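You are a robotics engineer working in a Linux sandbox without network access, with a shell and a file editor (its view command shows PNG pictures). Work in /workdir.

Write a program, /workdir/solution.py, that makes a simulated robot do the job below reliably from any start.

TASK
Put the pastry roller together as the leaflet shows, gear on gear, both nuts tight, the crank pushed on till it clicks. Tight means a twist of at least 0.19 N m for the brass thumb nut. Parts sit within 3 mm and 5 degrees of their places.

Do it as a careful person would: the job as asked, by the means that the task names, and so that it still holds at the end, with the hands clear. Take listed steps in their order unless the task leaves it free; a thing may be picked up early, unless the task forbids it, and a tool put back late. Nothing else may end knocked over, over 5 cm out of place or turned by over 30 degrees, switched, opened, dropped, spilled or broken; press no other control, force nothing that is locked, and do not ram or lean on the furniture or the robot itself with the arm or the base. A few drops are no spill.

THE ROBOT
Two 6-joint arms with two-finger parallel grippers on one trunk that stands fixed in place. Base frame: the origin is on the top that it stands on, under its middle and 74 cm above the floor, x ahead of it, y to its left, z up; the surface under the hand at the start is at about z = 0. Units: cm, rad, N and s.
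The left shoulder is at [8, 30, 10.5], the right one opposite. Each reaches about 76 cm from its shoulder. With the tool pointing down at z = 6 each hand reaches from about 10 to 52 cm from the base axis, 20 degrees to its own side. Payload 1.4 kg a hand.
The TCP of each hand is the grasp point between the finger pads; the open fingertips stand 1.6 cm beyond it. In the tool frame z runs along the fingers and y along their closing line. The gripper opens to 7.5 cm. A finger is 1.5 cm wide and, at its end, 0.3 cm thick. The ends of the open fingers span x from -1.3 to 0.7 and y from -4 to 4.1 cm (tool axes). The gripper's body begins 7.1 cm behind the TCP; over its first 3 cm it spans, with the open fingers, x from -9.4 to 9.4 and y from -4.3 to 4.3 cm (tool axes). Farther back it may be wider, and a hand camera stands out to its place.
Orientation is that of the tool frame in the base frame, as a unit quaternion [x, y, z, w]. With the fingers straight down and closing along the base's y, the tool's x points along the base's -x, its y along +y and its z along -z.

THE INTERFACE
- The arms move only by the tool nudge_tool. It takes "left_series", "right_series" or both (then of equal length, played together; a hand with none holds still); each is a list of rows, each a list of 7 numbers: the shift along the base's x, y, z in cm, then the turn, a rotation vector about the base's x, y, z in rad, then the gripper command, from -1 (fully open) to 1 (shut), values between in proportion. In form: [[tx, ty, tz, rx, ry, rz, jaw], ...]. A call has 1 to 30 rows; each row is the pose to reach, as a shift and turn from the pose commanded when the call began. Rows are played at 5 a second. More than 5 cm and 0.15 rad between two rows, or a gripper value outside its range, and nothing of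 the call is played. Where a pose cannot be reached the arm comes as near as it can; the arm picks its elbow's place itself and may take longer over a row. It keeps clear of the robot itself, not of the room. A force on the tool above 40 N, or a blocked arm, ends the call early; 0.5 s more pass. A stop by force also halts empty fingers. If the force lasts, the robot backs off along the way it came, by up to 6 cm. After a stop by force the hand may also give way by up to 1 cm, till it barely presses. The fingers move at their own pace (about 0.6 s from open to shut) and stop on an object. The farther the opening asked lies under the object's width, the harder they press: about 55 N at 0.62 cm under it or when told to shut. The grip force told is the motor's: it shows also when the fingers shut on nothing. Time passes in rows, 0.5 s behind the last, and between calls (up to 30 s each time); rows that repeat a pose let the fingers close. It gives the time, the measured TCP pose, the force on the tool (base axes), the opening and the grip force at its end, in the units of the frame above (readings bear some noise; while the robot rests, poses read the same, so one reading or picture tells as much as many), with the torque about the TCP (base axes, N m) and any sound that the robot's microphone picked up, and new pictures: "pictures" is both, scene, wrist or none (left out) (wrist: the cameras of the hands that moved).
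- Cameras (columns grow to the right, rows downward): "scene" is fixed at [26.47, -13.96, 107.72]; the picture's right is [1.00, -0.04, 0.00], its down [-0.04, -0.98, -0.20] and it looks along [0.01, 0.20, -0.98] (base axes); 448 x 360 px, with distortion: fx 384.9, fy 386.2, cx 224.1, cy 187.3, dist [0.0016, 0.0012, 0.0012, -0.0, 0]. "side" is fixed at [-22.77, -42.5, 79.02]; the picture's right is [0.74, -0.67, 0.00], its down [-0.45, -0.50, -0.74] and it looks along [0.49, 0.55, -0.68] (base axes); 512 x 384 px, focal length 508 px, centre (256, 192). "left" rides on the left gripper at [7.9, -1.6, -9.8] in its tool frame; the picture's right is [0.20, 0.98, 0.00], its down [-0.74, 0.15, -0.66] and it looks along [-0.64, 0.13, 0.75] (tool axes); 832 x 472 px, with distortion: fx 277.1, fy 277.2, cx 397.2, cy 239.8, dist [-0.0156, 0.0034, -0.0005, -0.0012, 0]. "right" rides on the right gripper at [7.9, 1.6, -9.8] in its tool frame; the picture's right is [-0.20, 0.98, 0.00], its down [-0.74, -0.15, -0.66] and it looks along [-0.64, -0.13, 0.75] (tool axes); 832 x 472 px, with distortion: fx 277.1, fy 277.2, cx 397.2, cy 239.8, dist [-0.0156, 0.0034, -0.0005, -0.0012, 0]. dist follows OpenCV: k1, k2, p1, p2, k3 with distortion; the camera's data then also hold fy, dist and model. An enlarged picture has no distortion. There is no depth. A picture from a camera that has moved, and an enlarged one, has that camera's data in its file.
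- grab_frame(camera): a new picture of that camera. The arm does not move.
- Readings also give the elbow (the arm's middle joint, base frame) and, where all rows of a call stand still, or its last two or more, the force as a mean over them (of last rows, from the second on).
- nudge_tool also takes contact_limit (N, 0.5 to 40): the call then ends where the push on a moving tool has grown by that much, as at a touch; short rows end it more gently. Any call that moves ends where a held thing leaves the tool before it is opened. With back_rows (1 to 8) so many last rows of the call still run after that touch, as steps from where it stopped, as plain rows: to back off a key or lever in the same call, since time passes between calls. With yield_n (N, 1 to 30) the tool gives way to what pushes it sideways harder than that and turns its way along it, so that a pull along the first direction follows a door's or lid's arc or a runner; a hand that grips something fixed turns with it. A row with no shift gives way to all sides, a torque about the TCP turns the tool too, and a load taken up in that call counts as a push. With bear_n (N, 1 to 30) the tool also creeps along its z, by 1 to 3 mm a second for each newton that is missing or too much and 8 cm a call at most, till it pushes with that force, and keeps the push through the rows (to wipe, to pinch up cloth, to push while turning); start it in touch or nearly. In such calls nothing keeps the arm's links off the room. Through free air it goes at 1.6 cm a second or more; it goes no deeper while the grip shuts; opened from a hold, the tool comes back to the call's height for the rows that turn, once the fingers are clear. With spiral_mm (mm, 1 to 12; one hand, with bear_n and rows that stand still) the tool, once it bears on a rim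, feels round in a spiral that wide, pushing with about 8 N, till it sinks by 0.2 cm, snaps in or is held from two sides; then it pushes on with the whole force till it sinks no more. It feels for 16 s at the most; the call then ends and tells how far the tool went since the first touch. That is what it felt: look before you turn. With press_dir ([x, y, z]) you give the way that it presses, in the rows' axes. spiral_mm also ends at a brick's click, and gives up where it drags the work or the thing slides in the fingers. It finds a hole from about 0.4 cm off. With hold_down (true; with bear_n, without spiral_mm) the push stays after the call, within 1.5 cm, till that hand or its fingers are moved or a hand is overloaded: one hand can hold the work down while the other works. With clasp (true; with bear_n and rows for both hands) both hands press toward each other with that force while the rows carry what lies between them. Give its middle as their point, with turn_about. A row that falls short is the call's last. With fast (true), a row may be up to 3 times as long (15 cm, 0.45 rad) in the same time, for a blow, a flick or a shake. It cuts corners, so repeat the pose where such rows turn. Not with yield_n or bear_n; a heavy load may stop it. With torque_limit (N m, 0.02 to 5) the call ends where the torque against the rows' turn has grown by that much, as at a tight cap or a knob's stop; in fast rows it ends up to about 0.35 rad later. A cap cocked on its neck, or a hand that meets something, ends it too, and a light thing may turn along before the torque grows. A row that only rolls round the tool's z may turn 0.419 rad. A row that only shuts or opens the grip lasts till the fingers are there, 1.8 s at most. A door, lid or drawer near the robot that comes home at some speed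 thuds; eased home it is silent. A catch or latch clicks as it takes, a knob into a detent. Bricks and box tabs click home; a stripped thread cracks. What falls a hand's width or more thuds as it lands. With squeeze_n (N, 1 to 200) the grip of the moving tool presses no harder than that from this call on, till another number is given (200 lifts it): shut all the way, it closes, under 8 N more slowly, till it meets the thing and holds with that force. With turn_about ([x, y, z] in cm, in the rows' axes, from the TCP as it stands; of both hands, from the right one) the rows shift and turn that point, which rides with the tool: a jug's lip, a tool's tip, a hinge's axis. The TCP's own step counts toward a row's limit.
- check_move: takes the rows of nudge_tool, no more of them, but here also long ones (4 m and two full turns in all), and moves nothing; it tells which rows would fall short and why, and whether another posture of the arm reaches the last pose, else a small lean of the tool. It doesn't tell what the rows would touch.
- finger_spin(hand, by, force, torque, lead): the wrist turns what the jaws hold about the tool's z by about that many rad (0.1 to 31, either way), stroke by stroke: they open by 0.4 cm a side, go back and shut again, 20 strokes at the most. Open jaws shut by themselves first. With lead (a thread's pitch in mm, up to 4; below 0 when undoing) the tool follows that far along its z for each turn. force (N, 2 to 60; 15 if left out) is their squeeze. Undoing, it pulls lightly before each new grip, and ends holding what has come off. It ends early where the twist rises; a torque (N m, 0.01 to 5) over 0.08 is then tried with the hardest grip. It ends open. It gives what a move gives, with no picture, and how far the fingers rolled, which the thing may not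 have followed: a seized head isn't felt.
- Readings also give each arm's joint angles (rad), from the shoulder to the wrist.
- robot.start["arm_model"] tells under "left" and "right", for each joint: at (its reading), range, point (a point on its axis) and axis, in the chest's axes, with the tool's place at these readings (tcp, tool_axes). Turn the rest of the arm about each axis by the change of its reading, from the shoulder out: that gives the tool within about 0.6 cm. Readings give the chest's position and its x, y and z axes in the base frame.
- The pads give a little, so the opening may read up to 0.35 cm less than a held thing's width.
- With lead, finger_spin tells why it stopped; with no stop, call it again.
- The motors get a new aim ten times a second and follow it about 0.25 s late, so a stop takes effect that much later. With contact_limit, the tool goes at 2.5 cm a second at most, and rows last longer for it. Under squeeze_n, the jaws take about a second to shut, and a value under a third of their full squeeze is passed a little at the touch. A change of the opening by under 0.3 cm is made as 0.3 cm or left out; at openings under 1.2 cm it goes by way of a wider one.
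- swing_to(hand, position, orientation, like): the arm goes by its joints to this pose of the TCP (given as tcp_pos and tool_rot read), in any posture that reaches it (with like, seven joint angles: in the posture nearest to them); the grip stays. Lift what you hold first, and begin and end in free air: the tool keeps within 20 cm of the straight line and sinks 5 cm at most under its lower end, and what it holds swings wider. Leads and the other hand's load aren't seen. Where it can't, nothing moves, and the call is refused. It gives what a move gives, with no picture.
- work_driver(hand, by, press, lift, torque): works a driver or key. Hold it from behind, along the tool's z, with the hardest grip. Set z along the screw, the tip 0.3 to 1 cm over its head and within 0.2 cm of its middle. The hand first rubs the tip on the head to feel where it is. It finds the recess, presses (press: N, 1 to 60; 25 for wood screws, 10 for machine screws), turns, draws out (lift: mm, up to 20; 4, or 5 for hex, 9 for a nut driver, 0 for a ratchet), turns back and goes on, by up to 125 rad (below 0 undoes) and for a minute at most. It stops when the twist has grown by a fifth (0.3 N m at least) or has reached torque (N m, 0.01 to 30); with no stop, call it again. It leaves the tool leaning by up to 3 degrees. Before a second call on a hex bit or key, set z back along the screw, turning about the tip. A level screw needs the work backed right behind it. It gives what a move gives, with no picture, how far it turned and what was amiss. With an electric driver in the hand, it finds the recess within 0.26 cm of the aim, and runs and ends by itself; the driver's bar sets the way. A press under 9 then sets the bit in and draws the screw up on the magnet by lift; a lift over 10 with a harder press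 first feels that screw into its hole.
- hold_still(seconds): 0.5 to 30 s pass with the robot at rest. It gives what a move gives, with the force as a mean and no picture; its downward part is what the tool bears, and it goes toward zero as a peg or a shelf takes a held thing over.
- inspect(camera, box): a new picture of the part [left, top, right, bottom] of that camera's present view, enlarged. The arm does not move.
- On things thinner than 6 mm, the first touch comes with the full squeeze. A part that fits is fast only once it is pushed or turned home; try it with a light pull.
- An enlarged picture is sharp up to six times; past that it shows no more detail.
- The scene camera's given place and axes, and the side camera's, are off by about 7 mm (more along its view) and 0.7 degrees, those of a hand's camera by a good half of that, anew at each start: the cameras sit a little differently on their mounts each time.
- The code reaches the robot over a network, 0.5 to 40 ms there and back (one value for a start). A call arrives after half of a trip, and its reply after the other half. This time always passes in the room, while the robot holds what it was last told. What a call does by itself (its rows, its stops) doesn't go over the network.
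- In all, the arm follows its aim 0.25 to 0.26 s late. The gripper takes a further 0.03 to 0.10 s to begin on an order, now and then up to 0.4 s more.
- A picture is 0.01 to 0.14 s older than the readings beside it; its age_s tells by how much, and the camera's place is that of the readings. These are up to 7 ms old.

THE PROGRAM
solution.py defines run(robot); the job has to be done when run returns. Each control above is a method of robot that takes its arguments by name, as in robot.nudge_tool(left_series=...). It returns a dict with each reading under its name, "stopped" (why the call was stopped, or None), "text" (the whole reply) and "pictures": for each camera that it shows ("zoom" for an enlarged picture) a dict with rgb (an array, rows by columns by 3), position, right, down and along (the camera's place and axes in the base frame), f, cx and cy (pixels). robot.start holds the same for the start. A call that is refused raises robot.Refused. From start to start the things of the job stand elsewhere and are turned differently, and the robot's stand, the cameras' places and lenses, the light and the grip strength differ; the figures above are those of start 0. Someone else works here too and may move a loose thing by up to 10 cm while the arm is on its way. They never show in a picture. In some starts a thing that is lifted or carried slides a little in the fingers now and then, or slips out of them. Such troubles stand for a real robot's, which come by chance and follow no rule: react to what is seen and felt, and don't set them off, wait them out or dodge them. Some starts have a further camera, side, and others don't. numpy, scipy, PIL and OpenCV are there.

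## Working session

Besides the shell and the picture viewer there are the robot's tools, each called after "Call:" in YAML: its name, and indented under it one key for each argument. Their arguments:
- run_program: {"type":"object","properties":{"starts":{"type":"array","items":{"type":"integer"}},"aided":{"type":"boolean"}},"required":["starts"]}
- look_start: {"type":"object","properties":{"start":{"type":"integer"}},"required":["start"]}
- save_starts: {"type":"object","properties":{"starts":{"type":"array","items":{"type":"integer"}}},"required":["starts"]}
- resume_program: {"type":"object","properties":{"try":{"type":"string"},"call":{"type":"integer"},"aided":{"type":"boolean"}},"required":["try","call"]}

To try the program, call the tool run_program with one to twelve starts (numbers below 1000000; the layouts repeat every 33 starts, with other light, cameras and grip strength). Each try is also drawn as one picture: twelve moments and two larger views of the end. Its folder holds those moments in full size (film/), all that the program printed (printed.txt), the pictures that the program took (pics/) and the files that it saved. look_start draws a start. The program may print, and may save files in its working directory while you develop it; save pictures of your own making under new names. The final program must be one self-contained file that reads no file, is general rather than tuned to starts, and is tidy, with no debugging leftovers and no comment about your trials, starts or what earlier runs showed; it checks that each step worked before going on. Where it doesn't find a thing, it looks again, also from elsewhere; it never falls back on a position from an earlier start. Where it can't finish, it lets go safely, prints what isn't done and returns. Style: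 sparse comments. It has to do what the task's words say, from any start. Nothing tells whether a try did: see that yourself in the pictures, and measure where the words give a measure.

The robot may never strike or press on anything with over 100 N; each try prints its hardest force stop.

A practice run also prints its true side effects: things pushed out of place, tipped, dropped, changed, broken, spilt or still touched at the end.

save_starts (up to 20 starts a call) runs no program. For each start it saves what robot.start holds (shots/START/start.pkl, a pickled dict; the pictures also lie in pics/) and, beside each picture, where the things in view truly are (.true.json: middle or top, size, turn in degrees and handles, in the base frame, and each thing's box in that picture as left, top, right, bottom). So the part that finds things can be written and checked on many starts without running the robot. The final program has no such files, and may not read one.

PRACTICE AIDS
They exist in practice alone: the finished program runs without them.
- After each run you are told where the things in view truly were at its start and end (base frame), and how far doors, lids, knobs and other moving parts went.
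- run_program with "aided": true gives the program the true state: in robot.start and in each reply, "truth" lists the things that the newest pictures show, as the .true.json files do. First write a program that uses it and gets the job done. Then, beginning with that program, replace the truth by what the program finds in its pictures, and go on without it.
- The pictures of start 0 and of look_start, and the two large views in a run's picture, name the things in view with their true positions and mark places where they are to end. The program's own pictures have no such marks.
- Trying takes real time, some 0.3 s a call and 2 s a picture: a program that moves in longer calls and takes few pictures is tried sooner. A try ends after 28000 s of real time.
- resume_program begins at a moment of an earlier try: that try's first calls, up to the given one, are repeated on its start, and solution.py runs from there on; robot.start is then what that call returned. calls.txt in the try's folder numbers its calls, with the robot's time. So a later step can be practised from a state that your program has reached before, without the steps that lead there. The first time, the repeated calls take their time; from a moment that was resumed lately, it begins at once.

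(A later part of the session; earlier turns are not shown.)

```bash
cd /workdir && wc -l src/*.py && cat src/1_geometry.py src/2_model.py src/3_shapes.py
```

```text
  160 src/1_geometry.py
  135 src/2_model.py
  185 src/3_shapes.py
  273 src/4_vision.py
  236 src/5_arm.py
  181 src/6_cell.py
  116 src/7_frame.py
  196 src/8_parts.py
 1482 total
"""Assembles the pastry roller. Units: cm, rad, N. Poses are 4x4 matrices."""
import functools
import heapq
import itertools

import cv2
import numpy as np
from scipy.optimize import least_squares
from scipy.spatial import ConvexHull
from scipy.spatial.transform import Rotation

X, Y, Z = AXES = np.eye(3)
DEG = np.pi / 180


class Failed(Exception):
    """A step did not work."""


# ---------------------------------------------------------------- geometry

def rot(vector):
    vector = np.array(vector, float)
    return Rotation.from_rotvec(vector.reshape(-1, 3)).as_matrix().reshape(vector.shape + (3,))


def rotvec(R):
    return Rotation.from_matrix(R).as_rotvec()


def pose(R=AXES, p=(0, 0, 0)):
    R, p = np.asarray(R), np.asarray(p)
    T = np.zeros(np.broadcast_shapes(R.shape[:-2], p.shape[:-1]) + (4, 4))
    T[..., :3, :3], T[..., :3, 3], T[..., 3, 3] = R, p, 1
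    return T


def shift(*p):
    return pose(AXES, p[0] if len(p) == 1 else p)


def turn(axis, angle):
    return pose(rot(np.multiply.outer(angle, axis)))


def flat(x, y, yaw, z=0.0):
    return pose(rot(np.multiply.outer(yaw, Z)), np.stack(np.broadcast_arrays(x, y, z), -1))


def inv(T):
    return np.linalg.inv(T)


def apply(T, points):
    return points @ np.swapaxes(T[..., :3, :3], -1, -2) + T[..., None, :3, 3]


def twist(T):
    return np.concatenate([T[..., :3, 3], rotvec(T[..., :3, :3])], -1)


def untwist(d):
    return pose(rot(d[..., 3:]), d[..., :3])


def heading(T):
    return np.arctan2(T[..., 1, 0], T[..., 0, 0])


def wrap(angle):
    return (angle + np.pi) % (2 * np.pi) - np.pi


def norm(v):
    return np.linalg.norm(v, axis=-1)


def unit(v):
    return v / (norm(v)[..., None] + 1e-12)


def between(A, B, share):
    """Poses on the straight way from A to B."""
    share = np.asarray(share, float)[..., None]
    R = rot(share * rotvec(B[:3, :3] @ A[:3, :3].T)) @ A[:3, :3]
    return pose(R, A[:3, 3] + share * (B[:3, 3] - A[:3, 3]))


def shortest_way(nodes, free):
    """The shortest way from node 0 to node 1 by up to two others whose legs are all free."""
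    free = functools.cache(free)
    ways = [(0, *via, 1) for n in range(3) for via in itertools.permutations(range(2, len(nodes)), n)]
    ways.sort(key=lambda way: sum(norm(nodes[i] - nodes[j]) + 0.05 for i, j in zip(way, way[1:])))
    for way in ways:
        if free(*way[:2]) and free(*way[-2:]) and free(*way[len(way) // 2 - 1:][:2]):
            return np.array([nodes[i] for i in way])
    raise Failed('there is no free way')


# -------------------------------------------------------------- kinematics

JOINT_AXES = np.array([Z, Y, Y, Y, Z, X])
LINKS = np.array([[0, 0, 0], [2, 0, 10.5], [0, 0, 26.4], [24.5, 0, 6], [7.4, 0, 0], [0, 0, 0]])
FLANGE = pose(np.array([-Z, Y, X]).T, (16.63, 0, -4.4))
LOW = np.array([-2.5, -1.536, -1.536, -1.536, -1.536, -2.059])
HIGH = np.array([2.5, 2.059, 1.483, 1.536, 1.536, 2.059])
STIFFNESS = np.array([8000, 8000, 8000, 1000, 1000, 1000.0])
FRICTION_LAG = np.array([4, 7, 9, 7, 7.5, 8]) * 1e-3
FLEX = np.array([0, 0.8, 1, 5, 14, 7]) * 1e-5
ERROR_SIZES = np.r_[[0.05] * 6, 0.15, 0.15, 0.3, 0.015, 0.015, 0.001, [0.4] * 3, [0.008] * 3]


def chain(stand, q):
    """The poses of the six joints and of the tool."""
    T, poses = stand, []
    for i in range(6):
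        T = T @ pose(rot(q[..., i, None] * JOINT_AXES[i]), LINKS[i])
        poses.append(T)
    return np.stack(poses + [T @ FLANGE], -3)


def forward(stand, q):
    return chain(stand, q)[..., 6, :, :]


def inverse(stand, T):
    """Joint angles for a tool pose; out of reach gives angles beyond the limits."""
    F = inv(stand) @ T @ inv(FLANGE)
    w = F[..., :3, 3]
    yaw = np.arctan2(w[..., 1], w[..., 0])
    M = rot(-yaw[..., None] * Z) @ F[..., :3, :3]
    pitch = np.arctan2(-M[..., 2, 0], M[..., 0, 0])
    pitch = wrap(pitch - 1) + 1
    r = norm(w[..., :2]) - LINKS[1, 0] - LINKS[4, 0] * np.cos(pitch)
    z = w[..., 2] - LINKS[1, 2] + LINKS[4, 0] * np.sin(pitch)
    upper, fore = norm(LINKS[2]), norm(LINKS[3])
    bend = np.arccos(np.clip((r * r + z * z - upper ** 2 - fore ** 2) / (2 * upper * fore), -1, 1))
    shoulder = np.arctan2(r, z) - np.arctan2(fore * np.sin(bend), upper + fore * np.cos(bend))
    elbow = np.where(bend > 0, bend - np.arctan2(LINKS[3, 0], LINKS[3, 2]), -3)
    return np.stack([yaw, shoulder, elbow, pitch - shoulder - elbow, np.arcsin(np.clip(M[..., 1, 0], -1, 1)),
                     np.arctan2(-M[..., 1, 2], M[..., 1, 1])], -1)


def jacobian(links, point):
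    axes = np.einsum('...jab,jb->...ja', links[..., :6, :3, :3], JOINT_AXES)
    arms = point[..., None, :] - links[..., :6, :3, 3]
    return np.swapaxes(np.concatenate([np.cross(axes, arms), axes], -1), -1, -2)


def gravity_torque(links):
    torque = 0
    for link, point, weight in ((1, LINKS[2], 12), (2, LINKS[3], 10), (6, (-3.5, 0, -11), 10)):
        centre = apply(links[..., link, :, :], np.array([point]))[..., 0, :]
        torque = torque - weight * jacobian(links, centre)[..., 2, :] * (np.arange(6) <= link)
    return torque


def leeway(q):
    """How far the joints are from their nearest limit."""
    return np.minimum(q - LOW, HIGH - q).min(-1)


# ------------------------------------------------------------------ shapes

class Model:
    """A union of convex solids with sampled edges and surface, for seeing and for keeping clear."""

    def __init__(self, spacing, colour=None, halo=0.05, contour=False):
        self.spacing, self.colour, self.halo, self.contour = spacing, colour, halo, contour
        self.solids, self.corners, self.edges, self.skin, self.colours = [], [], [], [], []

    def _line(self, a, b, n1, n2, radius=0.0):
        n = int(norm(b - a) / self.spacing + 1.37)
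        points = a + (np.arange(n)[:, None] + 0.5) / n * (b - a)
        self.edges.append(np.hstack([points, np.tile(np.r_[unit(b - a), n1, n2, radius], (n, 1))]))

    def _solid(self, corners, colour):
        hull = ConvexHull(corners)
        planes = hull.equations[np.unique(hull.equations.round(4) + 0.0, axis=0, return_index=True)[1]]
        self.solids.append(planes)
        self.corners.append(corners)
        triangles = corners[hull.simplices]
        area = norm(np.cross(triangles[:, 1] - triangles[:, 0], triangles[:, 2] - triangles[:, 0])) / 2
        random = np.random.default_rng(len(self.solids))
        picks = random.choice(len(area), int(area.sum() / (2.5 * self.spacing) ** 2) + 4, p=area / area.sum())
        points = np.einsum('nk,nkd->nd', random.dirichlet(np.ones(3), len(picks)), triangles[picks])
        self.skin.append(np.hstack([points, hull.equations[picks, :3]]))
        self.colours += [colour or self.colour or ''] * len(picks)
        return planes

    def convex(self, corners, colour=None):
        corners = np.array(corners, float)
        planes = self._solid(corners, colour)
        on = np.abs(corners @ planes[:, :3].T + planes[:, 3]) < 1e-5
        for i, j in itertools.combinations(range(len(planes)), 2):
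            ends = corners[on[:, i] & on[:, j]]
            if len(ends) > 1 and planes[i, :3] @ planes[j, :3] < 0.97:
                self._line(ends[0], ends[-1], planes[i, :3], planes[j, :3])
        return self

    def box(self, xs, ys, zs, colour=None):
        return self.convex(list(itertools.product(xs, ys, zs)), colour)

    def ring(self, centre, normal, radius, hole=True):
        n = int(2 * np.pi * radius / self.spacing + 10.37)
        out = spokes(normal, n)
        normal = np.tile(normal, (n, 1))
        self.edges.append(np.c_[centre + radius * out, np.cross(normal, out), normal,
                                normal if hole else out, np.zeros(n)])
        return self

    def rod(self, a, b, radius, colour=None):
        a, b = np.array(a, float), np.array(b, float)
        axis = unit(b - a)
        self._solid(np.vstack([end + radius * spokes(axis, 16) for end in (a, b)]), colour)
        for end, side in ((a, -1), (b, 1)):
            self.ring(end, side * axis, radius, hole=False)
            self._line(a, b, 0 * axis, 0 * axis, side * radius)
        return self

    def done(self, bevel=0.0):
        self.planes, self.bevel = np.vstack(self.solids), bevel
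        self.firsts = np.cumsum([0] + [len(s) for s in self.solids[:-1]])
        edges, skin = np.vstack(self.edges), np.vstack(self.skin)
        point, n1, n2 = edges[:, :3], edges[:, 6:9], edges[:, 9:12]
        keep = np.ones(len(edges), bool)
        for a, b in ((n1, n2), (n2, n1)):
            beyond = unit(b - a * np.sum(a * b, 1, keepdims=True))
            keep &= self.distance(point + 0.03 * beyond - 0.002 * a) > 0
            keep &= self.distance(point + 0.03 * a) > 0
        sharp = np.sum(n1 * n2, 1) < 0.999
        edges[sharp, :3] -= bevel * (n1 + n2)[sharp]
        self.edges = edges[keep | ~sharp | (edges[:, 12] != 0)]
        outside = self.distance(skin[:, :3] + 0.02 * skin[:, 3:]) > 0
        self.skin, self.colours = skin[outside], np.array(self.colours)[outside]
        points = np.vstack([self.edges[self.edges[:, 12] == 0, :3], self.skin[:, :3]])
        self.low, self.high = points.min(0), points.max(0)
        self.centre, self.radius = (self.low + self.high) / 2, norm(self.high - self.low) / 2
        self.points = points[np.unique(np.round(points / max(0.5, self.spacing)), axis=0, return_index=True)[1]]
        return self

    def distance(self, points):
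        heights = points @ self.planes[:, :3].T + self.planes[:, 3]
        return np.maximum.reduceat(heights, self.firsts, -1).min(-1)

    def hides(self, eye, points, grow):
        """Whether the line of sight to each point passes through the model."""
        start = self.planes[:, :3] @ eye + self.planes[:, 3] - grow
        rate = (points - eye) @ self.planes[:, :3].T + 1e-9
        crossing = -start / rate
        enter = np.maximum.reduceat(np.where(rate < 0, crossing, 0), self.firsts, -1)
        leave = np.minimum.reduceat(np.where(rate > 0, crossing, 1), self.firsts, -1)
        return (np.maximum(enter, 0) < np.minimum(leave, 1)).any(-1)


def spokes(axis, n):
    first = unit(np.cross(axis, AXES[np.argmin(np.abs(axis))]))
    return rot(np.outer(np.arange(n) * 2 * np.pi / n, axis)) @ first


def outline(edges, eyes, contour=False):
    """Edge points as seen from each eye, and whether they face it."""
    point, tangent, radius = edges[:, :3], edges[:, 3:6], edges[:, 12:]
    view = eyes[..., None, :] - point
    across = view - tangent * np.sum(view * tangent, -1, keepdims=True)
    away = norm(across)[..., None] + 1e-6
    lean = np.clip(radius / away, -1, 1)
    point = point + radius / away * (lean * across + np.sqrt(1 - lean ** 2) * np.cross(tangent, across))
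    one, other = np.sum(view * edges[:, 6:9], -1) > 0, np.sum(view * edges[:, 9:12], -1) > 0
    return point, (one ^ other if contour else one | other) | (radius[:, 0] != 0)


def depth_into(model, points, most):
    """For each set of points, the least distance to a model, up to most."""
    near = np.all((points > model.low - most) & (points < model.high + most), -1)
    distances = np.full(near.shape, float(most))
    if near.any():
        distances[near] = np.minimum(model.distance(points[near]), most)
    return distances.min(-1)


def clearance(movers, obstacles, most=2.0, floor=True):
    """For each pose of the movers (model, poses), the gap to the obstacles (model, pose) and the table."""
    gaps = np.full(len(movers[0][1]), float(most))
    for model, poses in movers:
        centres = apply(poses, model.centre[None])[:, 0]
        if floor:
            gaps = np.minimum(gaps, (model.points @ poses[:, 2, :3].T + poses[:, 2, 3]).min(0))
        for other, T in obstacles:
            near = (other.distance(apply(inv(T), centres)) < model.radius + most) & (gaps > -0.3)
            if near.any():
                M = inv(T) @ poses[near]
                gaps[near] = np.minimum.reduce([gaps[near], depth_into(other, apply(M, model.points), most),
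                                                depth_into(model, apply(inv(M), other.points), most)])
    return gaps


# The frame's own axes: x toward the crank, y away from the feed table.
CHEEK, SLOT, POST_TOP, STUD_TOP, STUD = 8.5, 2.0, 12.9, 15.6, 4.5
FEET, TRAY_FLOOR = 0.3, 0.4


def frame_model():
    m = Model(0.3, 'green').box((-10.5, 10.5), (-7, 7), (0, 1.2))
    for side in (-1, 1):
        x = side * CHEEK
        m.box((x - 0.8, x + 0.8), (-1.4, 5.4), (1, 5.9))
        m.rod((x, -0.5, 12.5), (x, -0.5, 14.2), 0.29, 'steel').rod((x, STUD, 12.5), (x, STUD, 15.55), 0.27, 'steel')
        for k in (-1, 1):
            m.box((x - 0.8, x + 0.8), (SLOT + 1.3 * k, SLOT + 3.4 * k), (5.8, POST_TOP))
            m.box((5 * side + 0.26 * k, 5 * side + 0.63 * k), (-6.37, -1.63), (1, 2.23))
            m.box((5 * side - 0.63, 5 * side + 0.63), (2 * k - 4, 2.37 * k - 4), (1, 2.23))
    return m.done(0.04)


def block_model(colour, height, notch):
    m = Model(0.12, colour)
    for xs, y in (((-1.35, -0.86), 1.7), ((-0.87, 0.87), 1.26), ((0.86, 1.35), 1.7)):
        m.box(xs, (-y, y), (0, height - notch))
        for k in (-1, 1) if notch else ():
            m.box(xs, (0.56 * k, y * k), (height - notch - 0.01, height))
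    return m.done(0.02)


def roller_model(end):
    m = Model(0.25, 'steel').rod((-6.85, 0, 0), (6.85, 0, 0), 1.8).rod((-7.05, 0, 0), (7.05, 0, 0), 1.6)
    return m.rod((-11.02, 0, 0), (end, 0, 0), 0.49).rod((-11, 0, 0), (-10.2, 0, 0), 1.85, 'black').done()


def crank_model():
    m = Model(0.12, 'green').rod((0, 0, 0), (2.4, 0, 0), 1.1).box((1.7, 2.2), (0, 5), (-0.59, 0.59))
    m.rod((2.8, 4.4, 0), (6.6, 4.4, 0), 1.1, 'wood').rod((2.8, 4.4, 0), (7, 4.4, 0), 0.7, 'wood')
    return m.ring(0 * X, -X, 0.55).done()


def tray_model(length, width):
    m = Model(0.8, 'steel').box((-length, length), (-width, width), (0, TRAY_FLOOR))
    for k in (-1, 1):
        m.box((k * length, k * (length - 0.6)), (-width, width), (0.1, 1.2))
        m.box((-length, length), (k * width, k * (width - 0.6)), (0.1, 1.2))
    return m.done()


@functools.cache
def fingers_model(opening):
    """Both fingers in the tool's frame."""
    m = Model(0.3, 'black', halo=0.12, contour=True)
    cuts = ((1.6, (-0.73, 0.5), (0, 0.27)), (-1.09, (-3.05, 0.5), (0.065, 0.76)),
            (-4, (-4.9, 0.52), (0.135, 1.95)), (-7.1, (-9.4, 0.6), (0.2, 3.1)))
    for side in (-1, 1):
        faces = [[(x, side * (opening / 2 + y), z) for x in xs for y in ys] for z, xs, ys in cuts]
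        for near, far in zip(faces, faces[1:]):
            m.convex(near + far)
    m.done()
    m.edges = m.edges[m.edges[:, 2] > -3.8]
    return m


def camera_model(mount):
    m = Model(0.8).rod((-3, 0, -12), mount[:3, 3] - 1.2 * mount[:3, 2], 0.6)
    return m.convex(apply(mount, np.array(list(itertools.product((-1.4, 1.4), (-1.4, 1.4), (-2.7, 0)))))).done()


PALM = Model(0.8, halo=0.4).box((-9.4, 1), (-4.3, 4.3), (-8.8, -7.1)).box((-9.2, -6), (-2, 2), (-11.2, -8))
PALM.rod((-4.4, 0, -8), (-4.4, 0, -20), 3.3).done()
FRAME = frame_model()
BEARING = block_model('brass', 1.8, 1.12)
SPACER = block_model('black', 3.8, 1.1)
PRESSURE = block_model('red', 1.44, 0)
CAP = Model(0.12, 'green').box((-0.9, 0.9), (-3.5, 3.5), (0, 1.1))
CAP.ring(2.5 * Y + 1.1 * Z, Z, 0.37).ring(-2.5 * Y + 1.1 * Z, Z, 0.37).done(0.01)
NUT = Model(0.1, 'brass').rod((0, 0, 0), (0, 0, 1.6), 1.28).ring(1.6 * Z, Z, 0.33).done()
LONG_ROLLER, SHORT_ROLLER = roller_model(12.4), roller_model(10.0)
AXLE_END = Model(0.1).rod((10.4, 0, 0), (12.4, 0, 0), 0.49).done()
FEED_TABLE = Model(0.2).box((-6, 6), (-2.1, 2.1), (6.5, 7.5), 'steel')
FEED_TABLE.box((-5.2, -4.8), (-1.93, 1.93), (0, 6.6)).box((4.8, 5.2), (-1.93, 1.93), (0, 6.6)).done(0.01)
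CRANK = crank_model()
ARM_LINKS = {0: Model(1.5).rod((0, 0, 0), (0, 0, 14), 5).done(),
             1: Model(1.5).rod((0, 0, 0), (0, 0, 29), 4.2).done(),
             2: Model(1.5).rod((1, 0, 6), (26.5, 0, 6), 3.8).rod((0, 0, -2), (3, 0, 8), 5).done(),
             3: Model(1.2).rod((7.4, 0, -3.4), (7.4, 0, 6.5), 3.3).rod((0, 0, 0), (7.4, 0, 3), 3.6).done()}
TRUNK = Model(1.5).rod((0.5, 0, 0), (0.5, 0, 6), 4.8).rod((0.5, 0, 6), (-20, 0, 60), 2.5)
TRUNK.box((2.3, 9.7), (20, 40), (0, 2)).box((2.3, 9.7), (-40, -20), (0, 2)).done()
FAR_SIDE = Model(3).convex([(x, y, z) for x, z in ((50, 0), (70, 0), (68, 28)) for y in (-70, 70)]).done()
UNSEEN = Model(3).box((17, 70), (-70, 70), (0, 16)).box((47, 70), (-70, 70), (0, 26)).done()


def turns(axis, degrees):
    return turn(axis, np.array(degrees) * DEG)


def grips(yaws, spot, leans=range(-30, 31, 10)):
    """Tool poses from above. spot: where the fingertips pinch, toward the camera and up."""
    return np.array([turn(Z, yaw * DEG) @ shift(-spot[0], 0, spot[1]) @ turn(Y, np.pi + lean * DEG) @ shift(0, 0, -1)
                     for yaw in yaws for lean in leans])


class Kind:
    """A sort of thing. anchor: a point of a telling colour; rests: how it can lie; period: of its turn about z."""

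    def __init__(self, name, model, colour, anchor, step, period, rests, least=0.5):
        self.name, self.model, self.colour, self.anchor, self.step = name, model, colour, anchor, step
        self.period, self.rests, self.least = period, rests, least

    def handled(self, width, grips, twins, weight=0.3):
        """width: between the fingers; twins: turns that leave it as good in its seat."""
        self.width, self.grips, self.twins, self.weight = width, grips, twins, weight
        return self

    def apart(self, A, B):
        """About how far the surface moves from one pose to the other, symmetry aside."""
        M = inv(A) @ B
        swing = abs((heading(M) + self.period / 2) % self.period - self.period / 2) if self.period else 0
        return norm(apply(M, self.model.centre[None])[0] - self.model.centre) + self.model.radius * (
            swing + norm(M[:3, 2] - Z))


class Thing:
    def __init__(self, kind, T, score=0.0):
        self.kind, self.model, self.pose, self.score, self.seat = kind, kind.model, T, score, None

    @property
    def centre(self):
        return apply(self.pose, self.model.centre[None])[0]

    @property
    def points(self):
        return apply(self.pose, self.model.points)

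    def covers(self, spots, margin=0.3):
        """Whether spots lie within its footprint."""
        sides = ConvexHull(self.points[:, :2]).equations
        return (spots[..., :2] @ sides[:, :2].T + sides[:, 2]).max(-1) < margin


ON_TABLE, UPRIGHT, ROLLED = [shift(0, 0, 0)], [shift(0, 0, TRAY_FLOOR)], [shift(0, 0, 2.25)]
HALF_TURNS, ROLLS = turns(Z, (0, 180)), turns(X, range(-30, 31, 10))
ROLLER_GRIPS = np.vstack([grips((0, 180), (ahead, -0.4), range(-20, 21, 10)) for ahead in (0, 2.8)])
KINDS = {kind.name: kind for kind in (
    Kind('frame', FRAME, 'green', (0, 0, 1.2), 1.2, 2 * np.pi, [shift(0, 0, FEET)]),
    Kind('narrow tray', tray_model(15, 11), 'steel', (0, 0, 0.4), 1.5, np.pi, ON_TABLE),
    Kind('wide tray', tray_model(15, 14), 'steel', (0, 0, 0.4), 1.5, np.pi, ON_TABLE),
    Kind('feed table', FEED_TABLE, 'steel', (0, 0, 7.5), 0.8, np.pi, UPRIGHT, 0.6).handled(
        4.2, np.vstack([grips((0, 180), (ahead, 6.3)) for ahead in (0, 2.5)]), HALF_TURNS, 1),
    Kind('bearing', BEARING, 'brass', (0, 0.9, 1.8), 0.4, np.pi, UPRIGHT, 0.45).handled(
        2.7, grips((90, 270), (0.75, 1.1)), HALF_TURNS),
    Kind('long roller', LONG_ROLLER, 'black', (-10.6, 0, 0.8), 0.5, 2 * np.pi, ROLLED, 0.6).handled(
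        3.6, ROLLER_GRIPS, ROLLS, 3),
    Kind('spacer', SPACER, 'black', (0, 0, 2.9), 0.4, np.pi, UPRIGHT).handled(
        2.7, grips((90, 270), (0.3, 2.3)), HALF_TURNS),
    Kind('short roller', SHORT_ROLLER, 'black', (-10.6, 0, 0.8), 0.5, 2 * np.pi, ROLLED, 0.6).handled(
        3.6, ROLLER_GRIPS, ROLLS, 3),
    Kind('pressure block', PRESSURE, 'red', (0, 0, 1.4), 0.4, np.pi, UPRIGHT).handled(
        2.7, grips((90, 270), (0.2, 1.25)), HALF_TURNS),
    Kind('cap', CAP, 'green', (0, 0, 1.1), 0.4, np.pi, UPRIGHT, 0.65).handled(
        1.8, grips((90, 270), (0.2, 0.95)), HALF_TURNS),
    Kind('nut', NUT, 'brass', (0.7, 0, 1.6), 0.3, 0, UPRIGHT, 0.75).handled(
        2.56, grips(range(0, 360, 30), (0.1, 1.0), (-15, 0, 15)), turns(Z, range(0, 360, 15))),
    Kind('crank', CRANK, 'green', (1.2, 0, 0.5), 0.4, 2 * np.pi,
         [shift(0, 0, 1.5), shift(0, 0, 1.5) @ turn(X, np.pi)]).handled(
        2.2, shift(4.7, 4.4, 0) @ turns(X, (0, 180))[:, None] @ grips((0, 180), (0, 0)), turns(X, range(0, 360, 15))))}
KINDS['crank'].grips = KINDS['crank'].grips.reshape(-1, 4, 4)


class Seat:
    """A part's place in the frame's axes. It enters depth cm out, and the fingers fit in as far as release cm out."""

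    def __init__(self, name, place, depth, release=0.0, out=Z):
        self.kind, self.pose, self.depth, self.release, self.out = KINDS[name], shift(place), depth, release, out


def pair(name, y, z, entry, release=0.0):
    return [Seat(name, (side * CHEEK, y, z), entry - z, release) for side in (-1, 1)]


SEATS = [Seat('feed table', (0, -4, 1.2), 1.03), *pair('bearing', SLOT, 5.9, POST_TOP, 1.1),
         Seat('long roller', (0, SLOT, 7.07), POST_TOP + 0.5 - 7.07), *pair('spacer', SLOT, 7.7, POST_TOP),
         Seat('short roller', (0, SLOT, 10.9), POST_TOP + 0.5 - 10.9), *pair('pressure block', SLOT, 11.5, POST_TOP, 0.8),
         *pair('cap', SLOT, 12.94, STUD_TOP), *pair('nut', STUD, 14.04, STUD_TOP),
         Seat('crank', (10.8, SLOT, 7.07), 1.6, out=X)]
```

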